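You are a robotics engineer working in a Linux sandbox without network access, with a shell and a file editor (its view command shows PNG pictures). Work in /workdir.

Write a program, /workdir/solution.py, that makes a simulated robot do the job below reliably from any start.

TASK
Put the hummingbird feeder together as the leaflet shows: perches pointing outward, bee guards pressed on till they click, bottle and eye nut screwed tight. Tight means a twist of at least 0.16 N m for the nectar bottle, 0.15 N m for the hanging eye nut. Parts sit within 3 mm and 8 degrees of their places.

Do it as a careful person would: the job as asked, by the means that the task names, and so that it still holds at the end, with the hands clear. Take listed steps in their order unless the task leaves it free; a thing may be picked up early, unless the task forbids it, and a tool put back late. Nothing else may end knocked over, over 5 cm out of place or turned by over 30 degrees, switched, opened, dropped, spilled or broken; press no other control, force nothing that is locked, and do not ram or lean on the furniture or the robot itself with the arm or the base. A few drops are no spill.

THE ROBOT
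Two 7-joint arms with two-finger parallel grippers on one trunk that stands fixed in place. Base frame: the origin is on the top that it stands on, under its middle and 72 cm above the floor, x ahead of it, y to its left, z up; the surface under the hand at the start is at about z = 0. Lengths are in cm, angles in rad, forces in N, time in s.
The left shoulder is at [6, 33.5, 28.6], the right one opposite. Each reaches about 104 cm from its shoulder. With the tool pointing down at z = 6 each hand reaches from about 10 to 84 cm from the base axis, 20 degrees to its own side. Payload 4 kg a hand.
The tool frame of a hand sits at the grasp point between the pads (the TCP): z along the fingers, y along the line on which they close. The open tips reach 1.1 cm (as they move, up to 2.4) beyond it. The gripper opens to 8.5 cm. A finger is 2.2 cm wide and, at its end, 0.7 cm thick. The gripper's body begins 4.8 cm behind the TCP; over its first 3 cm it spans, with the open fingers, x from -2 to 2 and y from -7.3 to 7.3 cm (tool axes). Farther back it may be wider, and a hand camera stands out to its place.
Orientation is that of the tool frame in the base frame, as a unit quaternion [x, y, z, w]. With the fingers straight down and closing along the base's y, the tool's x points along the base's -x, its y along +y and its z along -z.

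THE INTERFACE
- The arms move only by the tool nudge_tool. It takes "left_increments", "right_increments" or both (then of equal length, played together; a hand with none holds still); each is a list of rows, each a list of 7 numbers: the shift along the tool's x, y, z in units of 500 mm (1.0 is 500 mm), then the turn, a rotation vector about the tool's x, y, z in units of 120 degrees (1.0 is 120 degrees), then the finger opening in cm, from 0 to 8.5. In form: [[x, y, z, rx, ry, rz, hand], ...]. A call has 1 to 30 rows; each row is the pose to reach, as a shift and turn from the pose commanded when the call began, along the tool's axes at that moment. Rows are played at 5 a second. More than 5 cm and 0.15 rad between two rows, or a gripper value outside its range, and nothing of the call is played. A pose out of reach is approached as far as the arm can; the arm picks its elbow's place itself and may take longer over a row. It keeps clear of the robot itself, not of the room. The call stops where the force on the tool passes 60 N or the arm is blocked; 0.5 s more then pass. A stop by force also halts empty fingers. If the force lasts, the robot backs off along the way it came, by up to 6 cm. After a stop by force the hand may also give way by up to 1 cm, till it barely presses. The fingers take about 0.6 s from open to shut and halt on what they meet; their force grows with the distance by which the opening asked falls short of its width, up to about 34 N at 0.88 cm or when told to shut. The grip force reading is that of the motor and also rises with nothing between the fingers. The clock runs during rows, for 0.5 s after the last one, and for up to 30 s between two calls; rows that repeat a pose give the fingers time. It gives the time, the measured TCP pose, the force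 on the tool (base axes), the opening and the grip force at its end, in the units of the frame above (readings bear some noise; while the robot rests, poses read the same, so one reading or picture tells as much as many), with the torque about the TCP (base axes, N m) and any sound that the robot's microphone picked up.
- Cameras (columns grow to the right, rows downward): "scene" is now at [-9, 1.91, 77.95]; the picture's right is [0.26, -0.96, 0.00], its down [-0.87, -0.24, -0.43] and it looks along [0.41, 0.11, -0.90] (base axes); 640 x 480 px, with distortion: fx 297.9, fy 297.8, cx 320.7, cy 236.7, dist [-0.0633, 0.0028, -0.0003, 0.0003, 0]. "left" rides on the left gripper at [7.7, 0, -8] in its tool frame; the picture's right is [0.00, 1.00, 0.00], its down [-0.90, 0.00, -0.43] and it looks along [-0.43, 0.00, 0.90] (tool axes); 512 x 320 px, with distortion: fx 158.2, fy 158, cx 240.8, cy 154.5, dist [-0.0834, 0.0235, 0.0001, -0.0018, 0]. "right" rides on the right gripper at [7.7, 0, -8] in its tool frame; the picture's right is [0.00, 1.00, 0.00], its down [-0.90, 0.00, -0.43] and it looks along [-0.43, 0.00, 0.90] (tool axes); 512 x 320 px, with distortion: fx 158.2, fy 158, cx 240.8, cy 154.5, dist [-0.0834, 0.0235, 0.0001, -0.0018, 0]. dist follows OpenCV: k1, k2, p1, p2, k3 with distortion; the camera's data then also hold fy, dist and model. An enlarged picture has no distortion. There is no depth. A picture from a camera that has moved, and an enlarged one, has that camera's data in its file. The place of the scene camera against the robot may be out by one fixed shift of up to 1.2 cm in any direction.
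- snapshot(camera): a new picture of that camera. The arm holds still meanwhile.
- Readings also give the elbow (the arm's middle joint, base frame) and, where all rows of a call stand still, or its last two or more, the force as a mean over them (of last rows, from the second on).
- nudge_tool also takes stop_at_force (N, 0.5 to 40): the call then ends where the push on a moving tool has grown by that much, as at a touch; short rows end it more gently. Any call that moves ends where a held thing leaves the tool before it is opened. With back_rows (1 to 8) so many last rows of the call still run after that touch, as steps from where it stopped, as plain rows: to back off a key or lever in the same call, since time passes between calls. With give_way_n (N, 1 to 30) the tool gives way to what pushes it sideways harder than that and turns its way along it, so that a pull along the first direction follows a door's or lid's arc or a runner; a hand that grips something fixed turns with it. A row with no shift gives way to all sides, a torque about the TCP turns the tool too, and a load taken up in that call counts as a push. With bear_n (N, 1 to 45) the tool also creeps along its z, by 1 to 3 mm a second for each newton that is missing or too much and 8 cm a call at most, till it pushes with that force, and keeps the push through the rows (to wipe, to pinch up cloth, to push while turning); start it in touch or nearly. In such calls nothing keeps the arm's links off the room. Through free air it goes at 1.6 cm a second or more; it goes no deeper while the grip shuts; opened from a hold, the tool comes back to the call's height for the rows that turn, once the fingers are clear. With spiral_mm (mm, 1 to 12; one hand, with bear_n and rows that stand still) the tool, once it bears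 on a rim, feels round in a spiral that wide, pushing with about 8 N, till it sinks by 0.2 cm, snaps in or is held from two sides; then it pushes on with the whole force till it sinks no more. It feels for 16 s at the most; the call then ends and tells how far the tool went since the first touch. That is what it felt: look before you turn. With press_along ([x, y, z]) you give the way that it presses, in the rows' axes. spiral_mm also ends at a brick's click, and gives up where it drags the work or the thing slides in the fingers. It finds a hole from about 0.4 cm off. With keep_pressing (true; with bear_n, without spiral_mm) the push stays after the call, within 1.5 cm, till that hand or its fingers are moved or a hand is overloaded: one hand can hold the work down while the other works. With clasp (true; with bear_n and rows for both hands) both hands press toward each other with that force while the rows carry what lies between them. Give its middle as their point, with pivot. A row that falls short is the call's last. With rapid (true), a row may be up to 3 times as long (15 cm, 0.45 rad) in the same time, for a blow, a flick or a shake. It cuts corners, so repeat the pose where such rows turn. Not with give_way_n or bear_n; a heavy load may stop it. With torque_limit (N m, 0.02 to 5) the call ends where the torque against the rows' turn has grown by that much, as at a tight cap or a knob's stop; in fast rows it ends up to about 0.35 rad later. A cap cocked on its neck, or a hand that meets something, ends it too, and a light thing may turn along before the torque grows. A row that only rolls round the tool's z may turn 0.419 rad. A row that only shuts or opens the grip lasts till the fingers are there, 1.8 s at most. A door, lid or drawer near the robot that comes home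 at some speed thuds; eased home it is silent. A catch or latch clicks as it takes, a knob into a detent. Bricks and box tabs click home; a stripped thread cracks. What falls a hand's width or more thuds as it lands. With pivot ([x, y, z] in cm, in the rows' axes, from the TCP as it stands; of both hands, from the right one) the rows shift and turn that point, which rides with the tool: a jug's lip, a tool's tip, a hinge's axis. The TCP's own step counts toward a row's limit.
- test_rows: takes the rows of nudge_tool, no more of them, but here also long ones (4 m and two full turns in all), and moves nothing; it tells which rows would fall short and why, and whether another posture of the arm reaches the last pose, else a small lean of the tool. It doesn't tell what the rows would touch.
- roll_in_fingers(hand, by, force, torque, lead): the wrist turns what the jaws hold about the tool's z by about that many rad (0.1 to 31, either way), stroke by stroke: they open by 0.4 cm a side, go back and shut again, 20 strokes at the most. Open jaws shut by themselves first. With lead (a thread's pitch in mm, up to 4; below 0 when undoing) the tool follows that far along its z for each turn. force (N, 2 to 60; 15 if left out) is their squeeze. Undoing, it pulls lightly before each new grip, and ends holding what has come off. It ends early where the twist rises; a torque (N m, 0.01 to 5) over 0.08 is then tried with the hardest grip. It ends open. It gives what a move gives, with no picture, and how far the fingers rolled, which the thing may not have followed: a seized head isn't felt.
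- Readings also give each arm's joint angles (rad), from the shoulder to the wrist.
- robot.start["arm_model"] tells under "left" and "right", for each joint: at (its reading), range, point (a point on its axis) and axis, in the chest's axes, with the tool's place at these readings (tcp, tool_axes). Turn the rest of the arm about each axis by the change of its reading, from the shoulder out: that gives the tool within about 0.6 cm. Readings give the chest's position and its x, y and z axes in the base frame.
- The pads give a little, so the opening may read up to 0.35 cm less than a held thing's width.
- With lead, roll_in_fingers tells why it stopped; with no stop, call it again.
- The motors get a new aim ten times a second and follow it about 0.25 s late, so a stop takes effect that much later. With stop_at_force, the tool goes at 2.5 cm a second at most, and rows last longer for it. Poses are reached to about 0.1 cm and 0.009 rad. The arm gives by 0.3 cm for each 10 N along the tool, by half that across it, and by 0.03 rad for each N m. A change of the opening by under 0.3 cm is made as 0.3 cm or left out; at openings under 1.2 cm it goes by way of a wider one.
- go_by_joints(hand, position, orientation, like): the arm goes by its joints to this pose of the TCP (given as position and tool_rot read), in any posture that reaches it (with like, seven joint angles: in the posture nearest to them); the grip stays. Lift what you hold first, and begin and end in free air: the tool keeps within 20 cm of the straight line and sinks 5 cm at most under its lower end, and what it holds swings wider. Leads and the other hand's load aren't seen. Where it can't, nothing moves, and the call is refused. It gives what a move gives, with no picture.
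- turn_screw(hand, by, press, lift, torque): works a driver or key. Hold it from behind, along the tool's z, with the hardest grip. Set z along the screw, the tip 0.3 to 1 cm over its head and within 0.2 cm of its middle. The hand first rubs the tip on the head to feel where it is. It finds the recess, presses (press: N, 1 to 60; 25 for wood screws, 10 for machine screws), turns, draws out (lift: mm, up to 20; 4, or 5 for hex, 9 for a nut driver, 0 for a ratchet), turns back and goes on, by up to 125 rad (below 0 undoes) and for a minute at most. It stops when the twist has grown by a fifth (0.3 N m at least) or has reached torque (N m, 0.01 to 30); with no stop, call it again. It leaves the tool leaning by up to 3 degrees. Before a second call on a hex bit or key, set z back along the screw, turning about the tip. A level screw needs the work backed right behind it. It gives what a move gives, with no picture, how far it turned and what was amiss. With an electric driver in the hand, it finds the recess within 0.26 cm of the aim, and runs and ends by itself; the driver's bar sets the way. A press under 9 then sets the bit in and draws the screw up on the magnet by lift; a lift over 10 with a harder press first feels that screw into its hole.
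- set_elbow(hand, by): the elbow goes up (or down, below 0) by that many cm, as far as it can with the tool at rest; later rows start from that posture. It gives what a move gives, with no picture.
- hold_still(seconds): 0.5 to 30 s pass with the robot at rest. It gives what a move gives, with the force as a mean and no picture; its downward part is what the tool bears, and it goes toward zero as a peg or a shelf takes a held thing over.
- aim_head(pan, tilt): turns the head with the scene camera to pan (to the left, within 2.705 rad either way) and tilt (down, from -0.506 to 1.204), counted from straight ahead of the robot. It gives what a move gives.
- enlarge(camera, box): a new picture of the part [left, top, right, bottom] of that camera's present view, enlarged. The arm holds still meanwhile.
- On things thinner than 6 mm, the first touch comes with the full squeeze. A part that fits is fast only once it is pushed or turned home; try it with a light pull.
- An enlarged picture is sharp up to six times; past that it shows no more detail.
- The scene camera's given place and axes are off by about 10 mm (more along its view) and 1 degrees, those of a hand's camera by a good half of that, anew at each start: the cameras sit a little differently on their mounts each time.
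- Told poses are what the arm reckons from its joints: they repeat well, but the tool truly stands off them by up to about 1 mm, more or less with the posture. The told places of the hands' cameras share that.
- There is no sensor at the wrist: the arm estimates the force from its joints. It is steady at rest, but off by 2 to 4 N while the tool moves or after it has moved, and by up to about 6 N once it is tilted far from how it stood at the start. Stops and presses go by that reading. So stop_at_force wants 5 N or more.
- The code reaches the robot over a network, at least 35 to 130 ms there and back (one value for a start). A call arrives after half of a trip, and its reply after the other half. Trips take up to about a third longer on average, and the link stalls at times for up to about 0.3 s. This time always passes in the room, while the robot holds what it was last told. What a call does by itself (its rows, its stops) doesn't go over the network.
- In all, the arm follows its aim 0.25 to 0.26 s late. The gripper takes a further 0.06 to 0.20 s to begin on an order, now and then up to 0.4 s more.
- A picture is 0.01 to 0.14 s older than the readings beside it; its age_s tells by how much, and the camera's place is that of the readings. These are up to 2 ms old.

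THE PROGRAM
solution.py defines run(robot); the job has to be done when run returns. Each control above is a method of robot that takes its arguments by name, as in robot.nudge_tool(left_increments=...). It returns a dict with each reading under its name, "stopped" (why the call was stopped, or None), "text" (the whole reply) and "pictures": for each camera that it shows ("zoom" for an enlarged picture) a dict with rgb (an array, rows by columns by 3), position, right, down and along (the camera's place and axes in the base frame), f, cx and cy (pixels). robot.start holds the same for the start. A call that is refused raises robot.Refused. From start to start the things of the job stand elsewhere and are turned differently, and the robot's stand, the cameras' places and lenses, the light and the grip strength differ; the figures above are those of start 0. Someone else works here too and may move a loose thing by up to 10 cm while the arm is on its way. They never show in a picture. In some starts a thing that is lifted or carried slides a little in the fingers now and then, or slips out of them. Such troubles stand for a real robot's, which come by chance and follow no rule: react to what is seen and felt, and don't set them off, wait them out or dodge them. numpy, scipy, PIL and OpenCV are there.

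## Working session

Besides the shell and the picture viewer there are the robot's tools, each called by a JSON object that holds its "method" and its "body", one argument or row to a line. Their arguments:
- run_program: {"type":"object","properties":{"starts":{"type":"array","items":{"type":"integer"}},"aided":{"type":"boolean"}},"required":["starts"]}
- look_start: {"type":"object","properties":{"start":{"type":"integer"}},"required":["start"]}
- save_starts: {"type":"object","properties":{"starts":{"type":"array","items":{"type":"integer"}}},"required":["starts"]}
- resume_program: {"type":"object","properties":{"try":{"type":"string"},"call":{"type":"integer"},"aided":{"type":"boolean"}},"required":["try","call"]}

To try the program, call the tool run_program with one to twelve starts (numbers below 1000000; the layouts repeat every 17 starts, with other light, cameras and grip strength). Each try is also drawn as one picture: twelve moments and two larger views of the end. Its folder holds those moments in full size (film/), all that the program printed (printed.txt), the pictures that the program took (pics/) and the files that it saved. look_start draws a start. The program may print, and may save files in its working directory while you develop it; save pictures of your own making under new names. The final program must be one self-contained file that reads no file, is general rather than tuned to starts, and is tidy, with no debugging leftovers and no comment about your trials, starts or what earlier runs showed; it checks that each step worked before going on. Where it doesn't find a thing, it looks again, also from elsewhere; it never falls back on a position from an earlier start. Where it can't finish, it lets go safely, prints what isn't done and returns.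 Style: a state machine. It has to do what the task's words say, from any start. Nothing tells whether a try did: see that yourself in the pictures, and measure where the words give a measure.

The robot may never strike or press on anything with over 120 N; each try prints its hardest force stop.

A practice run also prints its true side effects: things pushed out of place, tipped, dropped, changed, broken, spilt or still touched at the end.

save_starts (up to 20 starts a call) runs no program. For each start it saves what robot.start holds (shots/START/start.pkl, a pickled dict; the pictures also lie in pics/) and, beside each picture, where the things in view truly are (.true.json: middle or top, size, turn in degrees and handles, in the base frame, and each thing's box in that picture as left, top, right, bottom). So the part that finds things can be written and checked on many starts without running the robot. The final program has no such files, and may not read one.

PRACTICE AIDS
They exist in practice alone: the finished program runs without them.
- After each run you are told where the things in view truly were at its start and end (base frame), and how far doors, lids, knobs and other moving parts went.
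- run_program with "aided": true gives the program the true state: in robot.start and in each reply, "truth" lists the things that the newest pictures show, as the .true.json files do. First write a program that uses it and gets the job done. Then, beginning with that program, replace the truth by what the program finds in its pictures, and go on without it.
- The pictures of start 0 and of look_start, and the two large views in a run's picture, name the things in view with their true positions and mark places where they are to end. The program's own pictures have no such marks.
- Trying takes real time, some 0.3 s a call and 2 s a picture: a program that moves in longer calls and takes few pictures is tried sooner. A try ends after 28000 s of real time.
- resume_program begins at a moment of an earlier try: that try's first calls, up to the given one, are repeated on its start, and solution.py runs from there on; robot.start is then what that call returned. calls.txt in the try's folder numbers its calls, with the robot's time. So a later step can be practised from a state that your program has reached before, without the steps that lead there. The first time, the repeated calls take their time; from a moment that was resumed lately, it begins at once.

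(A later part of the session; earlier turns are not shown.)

```bash
cd /workdir && cat src/h_world.py src/f_finding.py | head -c 29500
```

```text
# ---------------------------------------------------------------- what is known about the table

CEILING = 105.0
FURNITURE = (LEAFLET, RACK, STAND)


def ball_room(balls, obstacles, limit):
    """For each ball its clearance from a set of balls, up to a limit."""
    centres, radii = balls[:, :3], balls[:, 3]
    outside = norm(np.clip(obstacles[:, :3], centres.min(axis=0), centres.max(axis=0)) - obstacles[:, :3])
    near = obstacles[outside < obstacles[:, 3] + radii.max() + limit]
    return (cdist(centres, near[:, :3]) - near[:, 3]).min(axis=1, initial=np.inf) - radii


def lies_over(upper, lower):
    """How many points of one thing lie straight above points of another."""
    above, below = upper.cloud, lower.cloud
    distance, nearest = cKDTree(below[:, :2]).query(above[:, :2], distance_upper_bound=0.6 * lower.kind.spacing)
    hit = np.isfinite(distance)
    return np.sum(above[hit, 2] > below[nearest[hit], 2] + 0.1) * upper.kind.spacing ** 2


class World:
    """The table, the feeder as far as it is built, and the other things."""

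    def __init__(self, trunk):
        self.trunk, self.table, self.wall, self.feeder, self.things = trunk, None, np.inf, [], []
        self.hints, self.cells, self.visits = [], np.zeros((0, 3)), np.zeros(0)

    @property
    def basin(self):
        return self.feeder[0]

    @property
    def loose(self):
        return [thing for thing in self.things if thing.kind in PARTS]

    def all_but(self, *things):
        return [thing for thing in (*self.feeder, *self.things) if thing not in things]

    def is_aboard(self, thing):
        """Whether a loose thing lies on the feeder."""
        return norm((thing.middle - self.basin.middle)[:2]) < COVER.girth

    def move_feeder(self, motion):
        displace(self.feeder + [thing for thing in self.loose if self.is_aboard(thing)], motion)

    def of(self, kind):
        return [thing for thing in self.things if thing.kind is kind]

    def set_table(self, table, leaflet, shoulders):
        """Takes the table with its y axis toward the wall, which is behind the leaflet."""
        if table.pose[:3, 1] @ leaflet.pose[:3, 0] < 0:
            table.pose = table.pose @ turn(Z * PI)
        self.table = table
        self.wall = max(TABLE_SIZE[1] / 2 - 1.5, carry(inverse(table.pose), shoulders)[:, 1].max() + 8.5)
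        self.things = [leaflet] + [thing for thing in self.things if thing.kind is not LEAFLET]

    def clearance(self, balls, obstacles, skip=(), limit=0.5, floor=1.0):
        """The least clearance of each set of balls from the room, the things and some other balls.

        Height above the table counts with the weight `floor`.
        """
        flat = balls.reshape(-1, 4)
        centres, radii = flat[:, :3], flat[:, 3]
        room = np.minimum(floor * (centres[:, 2] - radii - 0.1) + radii, CEILING - centres[:, 2])
        if self.table:
            local = carry(inverse(self.table.pose), centres)
            beyond = (np.abs(local[:, :2]) - TABLE_SIZE / 2).max(axis=1)
            room = np.minimum(room, np.maximum(20 - beyond, centres[:, 2] - 33))
            ahead = self.wall - local[:, 1] - radii
            room = np.minimum(room, np.maximum(6 * ahead, ahead) + radii)
        room = np.minimum(room - radii, ball_room(flat, obstacles, limit))
        low, high = centres.min(axis=0), centres.max(axis=0)
        for thing in self.all_but(*skip):
            reach = radii + thing.doubt + limit
            if norm(np.clip(thing.middle, low, high) - thing.middle) < thing.solid.radius + reach.max():
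                room = np.minimum(room, thing.distance(centres, reach) - radii - thing.doubt)
        return np.minimum(room.reshape(balls.shape[:-1]).min(axis=-1), limit)

    def riders(self, part):
        """The loose things that would be lifted with a part."""
        return [thing for thing in neighbours(self.loose, part.middle, part.solid.radius)
                if thing is not part and lies_over(thing, part) > max(0.4, lies_over(part, thing))]

    def in_sight(self, view, points, besides=None):
        """Which points a view shows."""
        points = np.atleast_2d(points)
        solids = [*shapes(self.all_but(besides)), *view.screens]
        return view.open_to(points) & ~hidden(view.pose, view.local(points), solids)

    def shows(self, view, thing):
        """Whether a view should show most of a thing."""
        return self.in_sight(view, thing.cloud[::len(thing.solid.cloud) // 30], thing).mean() > 0.6

    def track(self, view, thing, reach=0.5):
        """Refits a thing close to its known pose; tells whether it is still there."""
        others = neighbours(self.all_but(thing), thing.middle, thing.solid.radius + 8)
        near = view.around(thing.middle, thing.solid.radius + reach + 1, 60 / thing.solid.radius + 10)
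        trial = Thing(thing.kind, thing.pose)
        slide(near, trial, reach, others)
        fit([trial.expect(SNUG)], [near], reaches_for(near, trial, 0.12), others)
        trial.score = rate(near, trial, others)
        if trial.score > 0.8 * GOOD:
            thing.pose, thing.score, thing.doubt = trial.pose, trial.score, doubt_in(view, thing)
        return trial.score > 0.8 * GOOD

    def observe(self, view, kinds=BY_SIZE):
        """Brings what is known about the things up to date with a view."""
        if len(self.cells) and view.screens:
            self.visits += 0.5 * self.in_sight(view, self.cells) * (norm(self.cells - view.pose[:3, 3]) < 45)
        stale = [thing for thing in self.things if thing.kind in kinds and self.shows(view, thing)
                 and (thing.doubt > 0.3 or filled(view, thing, self.all_but(thing)) < 0.5)]
        self.things = [thing for thing in self.things if thing not in stale]
        self.hints = [(kind, spot) for kind, spot in self.hints if kind not in kinds or not self.in_sight(view, spot)[0]]
        for kind in kinds:
            for old in [thing for thing in stale if thing.kind is kind]:
                guesses = [old.pose] if kind in FURNITURE or old.doubt < 0.5 else []
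                new = recognise(view, kind, old.middle, old.doubt + 0.4, self.all_but(), guesses, 3)
                if new and new.score > GOOD and not clashes(new, self.all_but()):
                    old.pose, old.score, old.doubt = new.pose, new.score, doubt_in(view, new)
                    self.things.append(old)
                elif kind in FURNITURE:
                    self.things.append(old)
            if sum(thing.kind is kind for thing in self.feeder) < kind.count:
                found, odd = discover(view, kind, self.all_but(), self.table)
                self.hints += [(kind, spot) for spot in odd]
                self.admit(view, kind, [thing for thing in found if self.is_possible(thing)])

    def is_possible(self, thing):
        """Whether a thing would lie clear of the robot's trunk."""
        return ball_room(moved_balls(thing.pose, thing.kind.balls), self.trunk, 1).min() > -0.8

    def admit(self, view, kind, found):
        """Adds new things of a kind, and forgets the least certain ones if there are too many."""
        for thing in found:
            thing.doubt = doubt_in(view, thing)
        known = sorted(found + self.of(kind), key=lambda thing: (thing.failures > 1, thing.doubt, -thing.score))
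        room = kind.count - sum(thing.kind is kind for thing in self.feeder)
        self.things = [thing for thing in self.things if thing.kind is not kind] + known[:room]
        self.hints += [(kind, thing.middle) for thing in known[room:]]

    def refit_feeder(self, view, others, reach, spread):
        """The motion that takes the feeder to where a view shows it, and how well it fits there."""
        others = [*neighbours(self.things, self.basin.middle, 20), *others]
        trial = [Thing(thing.kind, thing.pose) for thing in self.feeder]
        outlines = [Outline(view, thing, [other for other in (*others, *trial) if other is not thing]) for thing in trial]
        guide = max(outlines, key=lambda outline: outline.weight.sum() * outline.thing.solid.radius ** 0.5)
        middle = carry(guide.thing.pose, guide.points).mean(axis=0) if len(guide.points) else guide.thing.middle
        moved = view.on_level(view.project(middle) + guide.best_shift(reach * view.scale(middle))[1], middle[2])
        displace(trial, shift(moved - middle))
        trial[0].expect(spread).belief = shift(*trial[0].pose[:2, 3], 0) @ turn(Z * heading(trial[0].pose))
        fit(trial[:1], [view], reaches_for(view, guide.thing, 0.15), others, riders=trial[1:])
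        keyed = [thing for thing in trial if thing.kind.period and thing.kind is not COVER]
        agreement = np.average([thing.score for thing in keyed], weights=[thing.seen + 1e-6 for thing in keyed])
        return trial[0].pose @ inverse(self.basin.pose), guide.thing.score, agreement

    def track_feeder(self, view, others=()):
        """Refits the feeder as a whole, close to its known pose; tells whether it is still there."""
        motion, score, agreement = self.refit_feeder(view, others, 0.6, FLAT)
        found = agreement > 0.37 and (score > 0.4 or len(self.feeder) > 6)
        if found:
            self.move_feeder(motion)
        return found

    def find_feeder(self, view, others=()):
        """Looks for the feeder farther afield, should it have been moved; tells whether it is found."""
        if self.track_feeder(view, others):
            return True
        before, spots = self.basin.pose, grid(self.basin.middle, 14, 0.5)
        riders = [(thing.kind, (inverse(before) @ thing.pose).round(6)) for thing in self.feeder[1:]]
        basin = find_basin(view, spots[on_table(self.table, spots, 5)], [*self.things, *others], riders)
        if not basin or basin.score < 0.25:
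            return False
        near = view.around(basin.middle, 14, 14)

        def merit(pose):
            marks = [(kind.colour, carry(pose @ seat, kind.solid.cloud[::15])) for kind, seat in riders if seat[:2, 3].any()]
            return (sum(sample(near.stain(colour), near.project(points)[None]).mean() for colour, points in marks)
                    - 0.1 * gap(pose, before)[1])

        spins = np.arange(0, 120, 1 if len(riders) > 5 else 24) * PI / 60
        motion = max((basin.pose @ turn(Z * spin) for spin in spins), key=merit) @ inverse(before)
        poses = {thing: thing.pose for thing in self.all_but()}
        self.move_feeder(motion)
        if self.track_feeder(view, others):
            return True
        for thing, pose in poses.items():
            thing.pose = pose
        return False


def doubt_in(view, thing):
    """How far off a pose may be that was found in a view."""
    return 0.9 if not view.screens else 0.5 if view.scale(thing.middle) < 14 else 0.15

# ---------------------------------------------------------------- finding things

GOOD, SURE = 0.45, 0.62


def stitch(tiles, size=(1920, 1440)):
    """One picture made of enlarged parts of the same view, the middle one in the middle of the list."""
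    def lens(picture):
        return np.array([[picture["f"], 0, picture["cx"]], [0, picture["f"], picture["cy"]], [0, 0, 1]])

    whole = dict(tiles[len(tiles) // 2], cx=size[0] / 2, cy=size[1] / 2, rgb=np.zeros((*size[::-1], 3), np.uint8))
    for tile in tiles:
        mapping = lens(whole) @ told_pose(whole)[:3, :3].T @ told_pose(tile)[:3, :3] @ np.linalg.inv(lens(tile))
        part = cv2.warpPerspective(np.ascontiguousarray(tile["rgb"]), mapping, size, borderMode=cv2.BORDER_REPLICATE)
        filled = cv2.warpPerspective(np.ones(tile["rgb"].shape[:2], np.uint8), mapping, size) > 0
        shared = filled & whole["rgb"].any(axis=2)
        gain = np.median((whole["rgb"][shared] + 1.0) / (part[shared] + 1.0)) if shared.sum() > 500 else 1.0
        whole["rgb"][filled] = np.clip(part[filled] * gain, 1, 255)
    return whole


def polygon(corners, step):
    """Points along a closed line, and its directions there."""
    corners = np.asarray(corners, float)
    sides = np.roll(corners, -1, axis=0) - corners
    counts = np.ceil(norm(sides) / step).astype(int)
    points = [corner + np.outer((np.arange(n) + 0.5) / n, side) for corner, side, n in zip(corners, sides, counts)]
    return np.vstack(points), np.repeat(unit(sides), counts, axis=0)


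def circle(radius, height, count=40):
    return [(radius * np.cos(a), radius * np.sin(a), height) for a in np.arange(count) * 2 * PI / count]


def grid(middle, reach, step):
    """Points on the table about a middle."""
    steps = np.arange(-reach, reach + step / 2, step)
    return np.array([(middle[0] + x, middle[1] + y, 0.0) for x in steps for y in steps])


def vote(view, line, spots, yaws, shrink, apart=5.0, count=4):
    """The poses on the table at which a line of edges agrees best with the picture."""
    field = np.pad(view.field(shrink) * np.isinf(view.depth[::shrink, ::shrink, None]), ((1, 1), (1, 1), (0, 0)))
    scores = np.zeros((len(yaws), len(spots)))
    offsets = (spots @ view.pose[:3, :3]).astype(np.float32)
    for row, yaw in zip(scores, yaws):
        points = view.local(carry(turn(Z * yaw), line[0])).astype(np.float32)
        for point, way in zip(points, carry(turn(Z * yaw), line[1]) @ view.pose[:3, :3]):
            local = offsets + point
            cells = np.clip(view.pixels(local) / shrink + 1.5, 0, np.array(field.shape[1::-1]) - 1).astype(int)
            nx, ny = local[:, 1] * way[2] - local[:, 2] * way[1], local[:, 2] * way[0] - local[:, 0] * way[2]
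            fx, fy = field[cells[:, 1], cells[:, 0]].T
            row += (fx * (nx * nx - ny * ny) + fy * 2 * nx * ny) / (nx * nx + ny * ny + 1e-9)
    poses = []
    while len(poses) < count and scores.max() > 0:
        yaw, spot = np.unravel_index(scores.argmax(), scores.shape)
        poses.append(shift(spots[spot]) @ turn(Z * yaws[yaw]))
        scores[:, norm(spots - spots[spot]) < apart] = 0
    return poses


def reaches_for(view, thing, doubt):
    """Search widths in pixels for a fit that starts up to `doubt` cm off."""
    scale = view.scale(thing.middle)
    return np.geomspace(max(doubt * scale, 2.0), max(0.03 * scale, 1.2), 4 if doubt * scale > 4 else 3)


def best_spin(view, thing, others, reach=0.4):
    """Turns a thing about its own z axis, and slides it, to where its edges agree best."""
    start, tried = thing.pose, []
    count = int(np.clip(thing.kind.period * thing.solid.radius / 0.35, 5, 16))
    for spin in wrap(np.arange(count) * thing.kind.period / count, thing.kind.period):
        thing.pose = start @ turn(Z * spin)
        tried.append((slide(view, thing, reach, others), thing.pose))
    thing.pose = max(tried, key=lambda pair: pair[0])[1]


def find_table(view):
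    corners = np.array([(-1, -1, 0), (1, -1, 0), (1, 1, 0), (-1, 1, 0)]) * np.r_[TABLE_SIZE / 2, 0]
    spots = grid((25, 0), 60, 2.5)
    spots = spots[(norm(spots) < 62) & (spots[:, 0] > -10)]
    coarse = view.around(view.on_level(view.size / 2, 0), 999, 3)
    tones = np.dstack(hues(coarse.rgb))

    def tones_at(points):
        return sample(tones, coarse.project(points[coarse.open_to(points)])[None])[0]

    grey = np.median(tones_at(grid((25, 0), 20, 2)), axis=0)
    tables = [Thing(TABLE, pose, 3.0) for pose in vote(view, polygon(corners, 7), spots, np.arange(0, PI, 2 * DEG), 12, count=6)]
    for table in tables:
        fit([table.expect((3, 3, 0.02, 0.001, 0.001, 0.1))], [coarse], (6, 4, 3))
        border = tones_at(np.vstack([carry(table.pose, polygon(corners - inset * np.sign(corners), 2)[0]) for inset in (3, 6)]))
        table.score *= table.seen * np.mean((np.abs(border - grey) < (0.07, 0.07, 0.6)).all(axis=1)) ** 3
    return max(tables, key=lambda table: table.score, default=None)


def on_table(table, points, margin=0.0):
    return (np.abs(carry(inverse(table.pose), points)[..., :2]) < TABLE_SIZE / 2 - margin).all(axis=-1)


def find_leaflet(view, table):
    sheet = carry(SHEET, [(0, -21.2, 0), (0, 21.2, 0), (0, 21.2, 30.3), (0, -21.2, 30.3)])
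    spots = grid(table.middle, 76, 1.5)
    spots = spots[on_table(table, spots, 8)]
    coarse = view.around(table.middle, 999, 4)
    found = []
    for back in heading(table.pose) + np.array([PI / 2, -PI / 2]):
        for pose in vote(view, polygon(sheet, 4), spots, back + np.arange(-45, 46, 3) * DEG, 9, count=3):
            found.append(Thing(LEAFLET, pose, 3.0))
            fit([found[-1].expect((3, 3, 0.02, 0.001, 0.001, 0.2))], [coarse], (6, 4, 2))
    printed = np.maximum(coarse.stain("red"), coarse.stain("green"))
    found = [thing for thing in found if printed[coarse.silhouette(shapes([thing]))].sum() > 100]
    return max(found, key=lambda thing: thing.score * thing.seen, default=None)


def find_basin(view, spots, others=(), riders=()):
    """The basin, standing at one of the spots on the table; riders are (kind, pose in its frame) pairs."""
    rim = polygon(circle(7.2, 2.35) if riders else circle(6.82, 2.0), 2)
    scale = view.scale(spots.mean(axis=0))
    found = []
    for pose in vote(view, rim, spots, [0.0], int(np.clip(0.5 * scale, 2, 14))):
        basin = Thing(BASIN, pose)
        near = view.around(basin.middle, 12, 14)
        best_spin(near, basin, [*others, *(Thing(kind, pose @ seat) for kind, seat in riders if not seat[:2, 3].any())], 0.8)
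        tops = [Thing(kind, basin.pose @ seat) for kind, seat in riders[:1]]
        fit([basin.expect(FLAT)], [near], reaches_for(near, basin, 0.3), others, riders=tops)
        basin.score = np.mean([thing.score * min(2 * thing.seen, 1) for thing in (basin, *tops)])
        found.append(basin)
    return max(found, key=lambda thing: thing.score, default=None)


def sight_basin(view, basin):
    """The bare basin's pose as one view alone shows it, not far from where it was."""
    found, trials = find_basin(view, grid(basin.middle, 6, 0.4)), []
    if not found:
        raise Trouble("the basin is no longer where it was")
    for depth in (0, -1, 1):
        trials.append(Thing(BASIN, shift(depth * unit(found.middle - view.pose[:3, 3])) @ found.pose))
        fit([trials[-1].expect(FREE)], [view], (5, 3, 2, 1.2))
        if trials[-1].score > 0.7:
            break
    return BASIN.twin_near(max(trials, key=lambda trial: trial.score).pose, basin.pose)


def calibrate_eye(eye, views, poses, basin):
    """Fits a camera's correction and the basin's pose to views and what each shows; tells whether they agree."""
    for attempt in range(4):
        basin.pose = align_eye(eye, views, [sight_basin(view, basin) for view in views] if attempt else poses, BASIN.solid)
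        fit([basin.expect(FLAT)], views, (4, 2, 1.2), eyes=[eye])
        if basin.score > 0.68:
            break
    return basin.score > 0.55


def refine_eye(eye, views, basin, close_up, tool):
    """Makes a camera's correction hold at the fingers as well as at the basin, given a close-up of the shut fingers."""
    tips, anchor, before = Thing(FINGERTIPS, tool).expect(FIXED), Thing(BASIN, basin.pose), eye.fix
    close_up = close_up.focused(carry(tool, (1.1, 0, 1.0)), 2.2)
    close_up.screens = []
    slide(close_up, tips, 0.45, level=False)
    fit([anchor, tips], [close_up, *(view.focused(basin.middle, 10) for view in views)], (3, 2, 1.5), eyes=[eye])
    if tips.score > 0.45 and anchor.score > 0.9 * basin.score:
        basin.pose = anchor.pose
    else:
        eye.fix = before


def unexplained(view, colour, things):
    """The stain of a colour that none of the things accounts for, and the pixels that tell nothing."""
    def painted(kinds):
        return view.silhouette([(solid, thing.pose) for thing in things if thing.kind in kinds
                                for paint, solid in thing.kind.paints if paint == colour], rim)

    rim = 1 + 0.2 * view.scale(view.on_level(view.size / 2, 0))
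    robot = np.isfinite(view.depth) | view.silhouette(view.screens, rim)
    taken = painted((*BY_SIZE, LEAFLET))
    if colour == "white":
        covered = view.silhouette(shapes(thing for thing in things if thing.kind is COVER))
        taken |= robot | (painted([BASIN]) & ~covered)
    tall = [thing for thing in things if thing.kind not in (COVER, RACK, STAND, BASIN)]
    return view.stain(colour) * ~taken, taken | robot | view.silhouette(shapes(tall))


def level_at(view, spot, others):
    """The height of the flat top that a view shows where it shows a spot."""
    levels = [(thing, thing.pose[2, 3] + DECKS[thing.kind]) for thing in others if thing.kind in DECKS]
    return max((level for thing, level in levels
                if thing.distance(view.on_level(view.project([spot]), level), 1.0)[0] < 0.3), default=0.0)


def shadows(view, kind, spot, reach, others):
    """Poses about a spot whose silhouettes cover most of the unexplained stain, the likeliest first."""
    size = kind.solid.radius
    near = view.around(spot, size + reach + 1, min(14 / size, 0.8 / kind.spacing))
    stain, blank = (cv2.resize(np.float32(image), tuple(near.size), interpolation=cv2.INTER_AREA)
                    for image in unexplained(view.around(spot, size + reach + 1, 16), kind.colour, others))
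    worth = np.where(blank > 0.5, 1.2 * stain - 0.2, 2 * stain - 1 + 0.4 * (kind is MOAT))
    half, span = int(1.25 * size * near.scale(spot)) + 2, int(reach * near.scale(spot)) + 1
    corner = np.rint(near.project(spot)).astype(int) - half - span
    cells = np.stack(np.meshgrid(*[np.arange(2 * (half + span) + 1)] * 2), -1) + corner
    worth = cv2.remap(worth, np.float32(cells), None, cv2.INTER_NEAREST, borderValue=-0.1)
    windows = np.lib.stride_tricks.sliding_window_view(worth, (2 * half + 1,) * 2).reshape((2 * span + 1) ** 2, -1)
    attitudes = shift(Z * level_at(view, spot, others) * (size < 4)) @ kind.attitudes
    middles, poses = carry(attitudes, [kind.solid.middle])[:, 0], attitudes.copy()
    poses[:, :3, 3] += near.on_level(near.project(spot), middles[:, 2:]) - middles
    lens = np.column_stack([near.focal * np.eye(3, 2), np.r_[near.centre - near.project(spot) + half + 0.5, 1]])
    cameras = np.float32(lens @ (inverse(near.pose) @ poses)[:, :3])
    cloud = np.float32(np.vstack([kind.solid.cloud.T, np.ones(len(kind.solid.cloud))]))
    stamps = np.zeros((len(poses), (2 * half + 1) ** 2), np.float32)
    for batch in np.array_split(np.arange(len(poses)), len(poses) // 100 + 1):
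        rays = cameras[batch] @ cloud
        marks = np.clip(rays[:, :2] / np.maximum(rays[:, 2:], 1), 0, 2 * half).astype(np.int32)
        stamps[batch[:, None], marks[:, 1] * (2 * half + 1) + marks[:, 0]] = 1
    scores = stamps @ windows.T
    moves = np.column_stack(np.divmod(scores.argmax(axis=1), 2 * span + 1)[::-1]) - span
    places, scores = near.on_level(corner + half + span + moves, middles[:, 2:]), scores.max(axis=1)
    likely = scores > np.maximum(0.6 * scores.max(), 0.1 * stamps.sum(axis=1))
    return [(shift(places[k] - middles[k]) @ attitudes[k], kind.ranks[k]) for k in np.argsort(-scores) if likely[k]]


def filled(view, thing, others):
    """How well a thing's silhouette and the stain of its colour agree."""
    near = view.around(thing.middle, thing.solid.radius + 1, 16)
    stain, blank = unexplained(near, thing.kind.colour, others)
    inside = near.silhouette([(thing.solid, thing.pose)])
    about = cv2.dilate(np.uint8(inside), np.ones((2 * int(0.5 * near.scale(thing.middle)) + 1,) * 2, np.uint8)) > 0
    telling = inside & (~blank | (stain > 0.5))
    return stain[telling].sum() / (max(telling.sum(), 0.6 * inside.sum()) + 0.5 * stain[about & ~inside].sum() + 4)


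def rate(view, thing, others):
    """How well a fitted thing explains a view, from 0 to 1."""
    colour = filled(view, thing, others) if view.open_to(thing.middle) else 0.0
    return thing.score * min(1.0, colour / 0.7) * min(1.0, thing.seen / 0.4)


def neighbours(things, point, reach):
    return [thing for thing in things if norm(thing.middle - point) < reach + thing.solid.radius]


def varied(hints, kind, count):
    """The likeliest of the hints that differ from each other, beginning with the ways of lying at rest."""
    long_axis = X if kind.period > PI else Z
    firsts = [hint for rank in (USUAL, RESTING) for hint in [hint for hint in hints if hint[1] == rank][:1]]
    chosen = []
    for pose, rank in firsts + hints[:300]:
        if len(chosen) < count and all(
                angle(pose[2, :3], other[2, :3]) + angle(pose[:3, :3] @ long_axis, other[:3, :3] @ long_axis) > 0.6
                for other, _ in chosen):
            chosen.append((pose, rank))
    return chosen


def readings(view, kind, spot, reach, others, guesses=(), tries=4):
    """Things of a kind, in different attitudes, that might explain a view about a spot; their scores tell how well."""
    size = kind.solid.radius
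    others = neighbours(others, spot, size + reach + 8)
    hints = varied(shadows(view, kind, spot, reach, others), kind, tries)
    view = view.around(spot, size + reach + 1.5, 24 if size < 4 else 12)
    for pose, rank in hints[:1] + [(guess, LEANING) for guess in guesses] + hints[1:]:
        thing = Thing(kind, pose)
        if size < 4 and view.scale(spot) < 14:
            thing.score = filled(view, thing, others) - (0.07, 0.18, 0.24)[rank]
        else:
            if 0 < kind.period < PI / 2:
                best_spin(view, thing, others, 0.3 + 0.04 * size)
            fit([thing.expect(FLAT if rank != LEANING and size > 4 else LOOSE)], [view],
                reaches_for(view, thing, 0.2 + 0.03 * size), others)
            thing = settled(view, thing, others)
            thing.score *= plausibility(thing)
        yield thing


def plausibility(thing):
    """Round parts are seldom found other than in their usual rest."""
    unusual = thing.kind.period < PI and abs(thing.pose[2, 2] - thing.kind.rests[0][2, 2]) > 0.15
    return 0.92 if unusual else 1.0


def recognise(view, kind, spot, reach, others, guesses=(), tries=4):
    """The thing of a kind that best explains a view about a spot."""
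    found = []
    for thing in readings(view, kind, spot, reach, others, guesses, tries):
        found.append(thing)
        if thing.score > 0.65 and kind.period < PI:
            break
    return max(found, key=lambda thing: thing.score, default=None)


def cross_check(own, other, thing, others):
    """Refits a thing that was found in its own view to agree with another; its score tells how well it does."""
    toward = own.pose[:3, 3] - thing.middle
    poses = [shift(toward * lift / toward[2]) @ thing.pose for lift in sorted(np.arange(-1.5, 3.6, 0.3), key=abs)]
    thing.pose = max(poses, key=lambda pose: filled(other, Thing(thing.kind, pose), others))
    views = [view.around(thing.middle, thing.solid.radius + 1, 24) for view in (own, other)]
    fit([thing.expect(LOOSE)], views, (8, 5, 3, 3), others)
    ratings = []
    for view in views:
        alone = Thing(thing.kind, thing.pose)
        fit([alone.expect((0.15, 0.15, 0.05, 0.02, 0.02, 0.03))], [view], (3, 2, 1.2), others)
        ratings.append(rate(view, alone, others))
    thing.score = np.mean(ratings) * plausibility(thing)
    return thing


def best_of_both(first, second, found, others):
    """The reading of a found thing that best explains two views of it."""
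    checked = []
    for own, other, reach in ((first, second, 0.5), (second, first, 2.0)):
        things = list(readings(own, found.kind, found.middle, reach, others, [found.pose] * (own is first), 5))
        checked += [cross_check(own, other, thing, others) for thing in sorted(things, key=lambda thing: -thing.score)[:3]]
    return max(checked, key=lambda thing: thing.score)


def lies_flat(thing):
    """Whether a thing rests on the bare table."""
    pose, tip = thing.kind.at_rest(thing.pose)
    return tip < 0.12 and norm(pose[:3, 3] - thing.pose[:3, 3]) < 0.25


def settled(view, thing, others):
    """The thing with its rating as score, laid flat on the table if that fits about as well."""
    thing.score = 0.9 * rate(view, thing, others)
    pose, tip = thing.kind.at_rest(thing.pose)
    if tip < 0.35:
        flat, eye = Thing(thing.kind, pose), view.pose[:3, 3]
        flat.pose = shift(eye + (thing.middle - eye) * (flat.middle - eye)[2] / (thing.middle - eye)[2] - flat.middle) @ pose
        give = 0.003 if abs(pose[2, 2]) > 0.99 else 0.04
        fit([flat.expect((1, 1, 0.08, give, give, 1))], [view], reaches_for(view, flat, 0.12)[-2:], others)
        flat.score = rate(view, flat, others)
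        if flat.score > thing.score:
            return flat
    return thing


def discover(view, kind, things, table):
    """New things of a kind in a view, and the spots of stain that stay unexplained."""
    middle = view.on_level(view.size / 2, 0)
    small = view.around(middle, 999, 2.5)
    stain = unexplained(view.around(middle, 999, 8), kind.colour, things)[0]
    ground = small.on_level(np.stack(np.meshgrid(*map(np.arange, small.size)), -1), 0.8)
    stain = cv2.resize(stain, tuple(small.size), interpolation=cv2.INTER_AREA) * on_table(table, ground, 1.0)
    size = kind.solid.radius
    found, odd = [], []
    for _ in range(2 * kind.count + 2):
        density = cv2.GaussianBlur(stain, (0, 0), min(0.5 * size, 2.0) * small.scale(middle))
        row, column = np.unravel_index(density.argmax(), density.shape)
        if density[row, column] < (0.09 if kind in (PERCH, NUT) else 0.16):
            break
        spot = ground[row, column]
        thing = recognise(view, kind, spot, 0.8 * size + 0.3, [*things, *found], tries=3)
  
```

```bash
cd /workdir && cat src/h_world.py src/f_finding.py | tail -c +29501; cat src/c_parts.py; cat off.py; cat tmp/w1.py; cat tmp/x6.py
```

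```text
      if thing is not None and thing.score > GOOD and not clashes(thing, [*things, *found]):
            found.append(thing)
            stain[small.silhouette(shapes([thing]), 1) | (norm(ground - spot) < 0.4)] = 0
        else:
            odd.append(spot)
            stain[norm(ground - spot) < max(size, 2.0)] = 0
    return found, odd


def clashes(thing, others):
    """Whether much of a thing would lie in the same place as another."""
    return any(np.mean(other.distance(thing.cloud[::7], 0.3) < 0.2) > 0.45 for other in neighbours(others, thing.middle, 0))

# ---------------------------------------------------------------- the things on the table

USUAL, RESTING, LEANING = range(3)


class Grip:
    """A way to pinch a part: the closing axis, the places that the pads should cover, and the width.

    Only an exact grip is good enough for putting the part on the feeder.
    """

    def __init__(self, axis, places, width, exact=True):
        self.axis, self.places, self.width, self.exact = unit(axis), np.array(places, float), width, exact


def round_grips(width, heights, count=12, spread=0.0, off_centre=0.0, exact=True):
    """Grips across the z axis, from evenly spaced sides."""
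    return [Grip(turn(Z * a)[:3, 0], carry(turn(Z * a), [(off_centre * (-1) ** k, y, z) for z in heights
                                                       for y in {-spread, 0.0, spread}]), width, exact)
            for k, a in enumerate(np.arange(count) * 2 * PI / count)]


class Kind:
    """A sort of thing. Its z axis points up when it is assembled.

    period: the turn about z that leaves it looking the same, 0 if any does.
    rests: the (tilt, spin) angles in degrees at which it lies on a table, the handiest first.
    leans: other tilts at which it may be found.
    drops: how far it may be tipped from its handiest rest and still fall back when it is let go.
    inner: the weight of the edges inside its silhouette.
    """

    def __init__(self, name, meshes, colour=None, count=1, period=2 * PI, rests=((0, 0),), leans=(),
                 drops=(), grips=(), inner=1.0, spacing=0.25):
        self.name, self.colour, self.count, self.period = name, colour, count, period
        self.grips, self.inner = list(grips), inner
        self.solid = Solid(*meshes, spacing=spacing)
        self.tree = cKDTree(self.solid.cloud)
        self.spacing, self.paints = spacing, [(colour, self.solid)]
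        self.girth = norm(self.solid.points[:, :2]).max()
        self.balls = as_balls(thinned(self.solid.cloud, self.solid.radius / 3.5), 0.1)
        self.twins = [turn(Z * a) for a in np.arange(0, 2 * PI - 0.01, period or PI / 6)]
        self.rests = [turn(Y * tilt * DEG) @ turn(Z * spin * DEG) for tilt, spin in rests]
        self.drops = [[turn(turn(Z * a)[:3, 1] * tip * DEG) @ self.rests[0] for a in np.arange(16 if tip else 1) * PI / 8]
                      for tip in drops]
        spins = np.arange(0, period, PI / 6) if period > PI / 2 else [0.0]
        tipped = [turn(Y * tilt * DEG) @ turn(Z * spin) for tilt in leans for spin in spins]
        self.attitudes, self.ranks = [], []
        for k, lie in enumerate(self.rests + tipped):
            span = max(period, 0.1) if abs(lie[2, 2]) > 0.999 else 2 * PI
            yaws = np.arange(0, span - 0.01, np.clip(0.8 / self.solid.radius, 4 * DEG, 15 * DEG))
            self.attitudes += [self.lowered(turn(Z * yaw) @ lie) for yaw in yaws]
            self.ranks += [USUAL if k == 0 else RESTING if k < len(rests) else LEANING] * len(yaws)
        self.attitudes = np.array(self.attitudes)

    def lowered(self, pose, level=0.0):
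        """The pose, moved up or down until the lowest point is at a level."""
        return shift(0, 0, level - carry(pose, self.solid.points)[:, 2].min()) @ pose

    def twin_near(self, pose, other):
        """Of the poses that look like the given one, the nearest to another."""
        rot = pose[:3, :3].T @ other[:3, :3]
        spin = np.arctan2(rot[1, 0] - rot[0, 1], rot[0, 0] + rot[1, 1])
        return pose @ turn(Z * (spin - wrap(spin, self.period) if self.period else spin))

    def at_rest(self, pose):
        """The nearest pose in which it would lie on the table, and how far it has to tip for that."""
        up = pose[2, :3]
        ups = [(rest @ twin)[2, :3] for rest in self.rests for twin in self.twins]
        if self.period < PI / 2:
            ups = [np.r_[unit(up[:2] + 1e-9) * norm(other[:2]), other[2]] for other in ups]
        nearest = min(ups, key=lambda other: angle(up, other))
        tip = rotvec(swing(pose[:3, :3] @ nearest, Z)[:3, :3])
        return self.lowered(turn_about(tip, carry(pose, self.solid.middle)) @ pose), norm(tip)


def pipe(inner, outer, bottom, top, sides=24):
    return lathe([(inner, bottom), (outer, bottom), (outer, top), (inner, top), (inner, bottom)], sides)


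def disc(radius, bottom, top, sides=24):
    return lathe([(0, bottom), (radius, bottom), (radius, top), (0, top)], sides)


def basin_meshes():
    dish = lathe([(0, 0), (7.02, 0), (7.02, 2.0), (6.62, 2.0), (6.62, 0.3), (1.6, 0.3), (1.6, 3.4),
                  (1.32, 3.4), (1.32, 1.0), (0, 1.0)], 48)
    tube = lathe([(0, 0.25), (0.37, 0.25), (0.37, 3.9), (0.3, 4.08), (0.17, 4.08), (0.17, 4.05), (0, 4.05)], 16)
    socket = lathe([(0, 0), (0.72, 0), (0.72, 1.8), (0.44, 1.8), (0.325, 1.65), (0.325, 0.4), (0, 0.4)],
                   4, np.sqrt(2))
    return [dish] + repeated(5, placed(shift(TUBE_CIRCLE, 0, 0), tube),
                             placed(shift(SOCKET_CIRCLE, 0, 0) @ turn(Z * PI / 4), socket))


def cover_meshes():
    plate = lathe([(1.9, 0), (7.2, 0), (7.2, 0.35), (2.3, 0.35), (2.3, 1.4), (1.9, 1.4), (1.9, 0)], 48)
    return [plate] + repeated(5, placed(shift(TUBE_CIRCLE, 0, 0), disc(0.485, 0.34, 0.355, 16)))


def flower_meshes():
    phi = np.arange(40) * PI / 20
    aside = wrap(phi, FIFTH) / (PI / 5)
    notch = 0.2 * aside ** 2 + 0.05 * aside ** 4
    rings = [(0.575, 0), (1.68 - 1.1 * notch, 0), (1.825 - notch, 0.2), (1.905 - notch, 0.37), (1.905 - notch, 0.89),
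             (0.91, 0.775), (0.91, 0.9), (0.575, 0.9), (0.45, 0.77), (0.45, 0.13), (0.575, 0)]
    return [skin([np.column_stack([r * np.cos(phi), r * np.sin(phi), z + 0 * phi]) for r, z in rings])]


def guard_meshes():
    arc, around = np.linspace(0, PI, 9)[:, None], np.arange(10) * PI / 5
    out = 0.083 * np.cos(around)
    rib = skin(np.stack([(0.767 + out) * np.cos(arc), 0.083 * np.sin(around) + 0 * arc,
                         0.7 + (0.865 + out) * np.sin(arc)], -1))
    return [pipe(0.79, 0.856, 0, 0.7)] + [placed(turn(Z * k * PI / 4), rib) for k in range(4)]


def perch_meshes():
    return [block((-0.635, 0.635), (-0.635, 0.635), (0, 1.29), 0.08),
            block((-0.29, 0.29), (-0.29, 0.29), (-1.2, 0.1), 0.05),
            block((0, 3.4), (-0.24, 0.24), (0.36, 0.84), 0.07), rod((3.4, -1.5, 0.6), (3.4, 1.5, 0.6), 0.3)]


def perch_grips():
    face = [(x, 0, z) for x in (-0.35, 0.35) for z in (0.4, 0.9)]
    shaft = [(x, 0, 0.6) for x in (1.2, 1.85, 2.5)]
    ends = [(1.53, y, 0.6) for y in (-0.4, 0, 0.4)]
    return ([Grip(axis, face, 1.3) for axis in (Y, -Y)]
            + [Grip(axis, shaft, 0.5, exact=False) for axis in (Y, -Y, Z, -Z)]
            + [Grip(axis, ends, 4.35, exact=False) for axis in (X, -X)])


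def nut_meshes():
    return [lathe([(0, 0.9), (0.51, 0.9), (0.51, 0), (1.18, 0), (1.18, 1.11), (0, 1.11)]),
            placed(shift(0, 0, 2.6) @ turn(Y * PI / 2), hoop(1.2, 0.233))]


def nut_grips():
    eye = [(0, y, z) for y in (-0.8, 0.8) for z in (1.8, 2.6, 3.4)]
    return ([Grip(axis, eye, 0.47) for axis in (X, -X)]
            + [Grip(axis, [(0, 0, z) for z in (0.3, 0.55, 0.8)], 2.37, exact=False) for axis in (X, -X, Y, -Y)]
            + [Grip(axis, [(0, 0, z) for z in (2.3, 2.6, 2.9)], 2.87, exact=False) for axis in (Y, -Y)])


def bottle_meshes():
    body = lathe([(0, 0), (1.15, 0), (1.15, 1.39), (2.12, 1.39), (2.12, 1.79), (1.35, 1.79), (2.5, 3.57),
                  (2.745, 4.05), (2.745, 12.2), (2.65, 12.5), (2.33, 12.71), (2.33, 13.29), (0, 13.29)], 32)
    return [body] + [pipe(2.7, 2.76, 5.83 + 1.53 * k, 5.95 + 1.53 * k, 32) for k in range(4)]


def rack_meshes():
    posts = [block((-0.88, 0.88), (0.82, 2.58), (0.5, 2.6)), block((-0.8, 0.8), (-0.75, -0.25), (0.5, 2.95))]
    return [block((-15.45, 15.45), (-2.93, 2.93), (0, 1.1))] + [
        placed(shift(6.6 * k, 0, 0), post) for k in range(-2, 3) for post in posts]


TUBE_CIRCLE, SOCKET_CIRCLE, FIFTH = 4.7, 8.15, 2 * PI / 5
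STUD = disc(0.365, 13.25, 16.42, 16)
TUMBLED = np.arange(20, 180, 20)

BASIN = Kind("basin", basin_meshes(), "white", period=FIFTH)
COVER = Kind("cover", cover_meshes(), "red", period=FIFTH, leans=(10, 20), grips=round_grips(4.6, (0.8, 1.2), 20))
COVER.paints.append(("white", Solid(disc(1.9, 0, 1.4), *repeated(5, placed(shift(TUBE_CIRCLE, 0, 0), disc(0.4, 0, 2.1, 8))))))
FLOWER = Kind("flower", flower_meshes(), "white", 5, FIFTH, ((0, 0), (180, 0)), TUMBLED, (0, 30, 50, 62),
              round_grips(3.6, (0.65,), 10, 0.7, 0.09) + round_grips(3.6, (0.42,), 10, 0, 0.09, exact=False),
              spacing=0.15)
GUARD = Kind("bee guard", guard_meshes(), "gold", 5, PI / 4, ((0, 0), (90, 0), (117, 0)), (20, 40, 60, 140, 160, 180),
             (0, 12, 24), round_grips(1.7, (0.3, 0.5, 0.7), 16), inner=0.5, spacing=0.1)
PERCH = Kind("perch", perch_meshes(), "green", 5, rests=((23.5, 0), (174, 0), (88, 108), (88, -108)), leans=TUMBLED,
             drops=(0, 15, 28, 45), grips=perch_grips(), inner=0.3, spacing=0.15)
BOTTLE = Kind("bottle", bottle_meshes() + [STUD], "red", period=0, rests=((90, 0), (0, 0)), leans=(70, 80, 100, 110),
              grips=round_grips(5.55, (10.2, 10.8, 11.4)) + round_grips(5.55, (7.4, 8.0, 8.6)), spacing=0.35)
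BOTTLE.paints += [("gold", Solid(STUD)), ("white", BOTTLE.solid)]
MOAT = Kind("ant moat", [lathe([(0.45, 0), (2.25, 0), (2.66, 2.15), (2.38, 2.15), (2.0, 0.3), (0.9, 0.3), (0.9, 2.0),
                                (0.57, 2.0), (0.45, 1.85), (0.45, 0)], 32)],
            "green", period=0, rests=((0, 0), (180, 0)), leans=TUMBLED, drops=(0, 25, 45, 57),
            grips=round_grips(5.3, (1.5, 1.8, 2.1)) + round_grips(5.3, (1.67,), exact=False))
MOAT.paints.append(("white", MOAT.solid))
NUT = Kind("eye nut", nut_meshes(), "gold", period=PI, rests=((0, 0), (109, 0)), leans=TUMBLED, drops=(0, 12, 24),
           grips=nut_grips(), spacing=0.15)
RACK = Kind("rack", rack_meshes(), "wood", inner=0.5, spacing=0.35)
STAND = Kind("stand", [block((-3.55, 3.55), (-3.55, 3.55), (0, 1.1)), pipe(1.3, 2.4, 0.5, 2.75)], "wood",
             period=PI / 2, inner=0.5, spacing=0.3)
SHEET = turn(Y * PI / 6)
LEAFLET = Kind("leaflet", [placed(SHEET, block((0, 0.3), (-21.2, 21.2), (0, 30.3))),
                           block((0, 18.8), (-21.2, 21.2), (0, 0.2))], inner=0.0, spacing=1.0)
LEAFLET.paints = [(colour, LEAFLET.solid) for colour in ("red", "green", "gold", "wood", "white")]
TABLE_SIZE = np.array([123.5, 86.0])
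TABLE = Kind("table", [block(*np.outer(TABLE_SIZE, [-0.5, 0.5]), (-0.05, 0))], period=PI, inner=0.0, spacing=10)
PARTS = (COVER, FLOWER, GUARD, PERCH, BOTTLE, MOAT, NUT)
SEE_THROUGH = (BOTTLE, MOAT)
DECKS = {COVER: 0.35, RACK: 1.1, STAND: 1.1}
BY_SIZE = (COVER, BOTTLE, RACK, STAND, MOAT, FLOWER, PERCH, NUT, GUARD)
"""Offline access to dev runs: exec(open('off.py').read())"""
from dev import *
exec(compile(source()+open('/workdir/tmp/devtail.py').read(),'/workdir/tmp/_sol.py','exec'),globals()); open('/workdir/tmp/_sol.py','w').write(source()+open('/workdir/tmp/devtail.py').read()); draw.g=globals()
D.out=sys.stdout; D.draw=False
class Run:
    def __init__(s,name):
        s.dir=glob.glob(f'/workdir/runs/{name}*')[0]; s.log,s.cps=pickle.load(open(s.dir+'/log.pkl','rb'))
        s.calls={n:(nm,k,r) for n,nm,k,r in s.log if not isinstance(r,str)}
        s.files=sorted(glob.glob(s.dir+'/pics/*zoom.png'),key=lambda f:int(f.split('/')[-1].split('_')[0])); s.shots=[n for n,(nm,k,r) in s.calls.items() if nm=='enlarge']
    def job(s,n):
        return loads([c for c in s.cps if c[0]<n][-1][2])
    def cp(s,k): return loads(s.cps[k][2])
    def reading(s,n):
        d={}
        for m in range(max(n-4,min(s.calls)),n+1): d.update(s.calls[m][2])
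        return d
    def view(s,n,job=None):
        job=job or s.job(n); nm,k,r=s.calls[n]; p=dict(r['pictures']['zoom']); f=s.files[s.shots.index(n)]
        assert abs(json.load(open(f[:-4]+'.json'))['f']-p['f'])<1,'index'
        p['rgb']=cv2.imread(f)[:,:,::-1]; job.body.reading.update(s.reading(n))
        arm=job.body.arms[HANDS.index(k['camera'])]; job.body.enlarge=lambda *a:p
        return arm.photograph(np.zeros(3),1),arm
exec(open('off.py').read())
R=Run('017_start82')
P=np.array([10.7,-60.2,.5])
for k,(n,name,b) in enumerate(R.cps):
    if name in('search','take_stock','resurvey') or k==4:
        j=R.cp(k); w=j.world
        print(k,n,name,'hints',[(a.name[:3],*np.rint(s[:2]).astype(int).tolist()) for a,s in w.hints if a.colour=='white'][:9],'visit',w.visits[norm(w.cells-P).argmin()] if len(w.cells) else None, 'mean',w.visits.mean().round(2) if len(w.cells) else None, (w.visits<.6).sum() if len(w.cells) else None)
print(w.table.pose, on_table(w.table,P[None],2),len(w.cells))
for n in R.shots:
    nm,k,r=R.calls[n]
    if k['camera']=='scene': continue
    p=r['pictures']['zoom']; T=told_pose(p); l=carry(inverse(T),P)
    if l[2]>0:
        px=l[:2]/l[2]*p['f']+[p['cx'],p['cy']]
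        if 0<px[0]<2*p['cx'] and 0<px[1]<2*p['cy']: print(n,k['camera'],px,l[2],p['f']/l[2])
def setup(job):
    D.limit=4500; D.wall=7600; D.most=30
```

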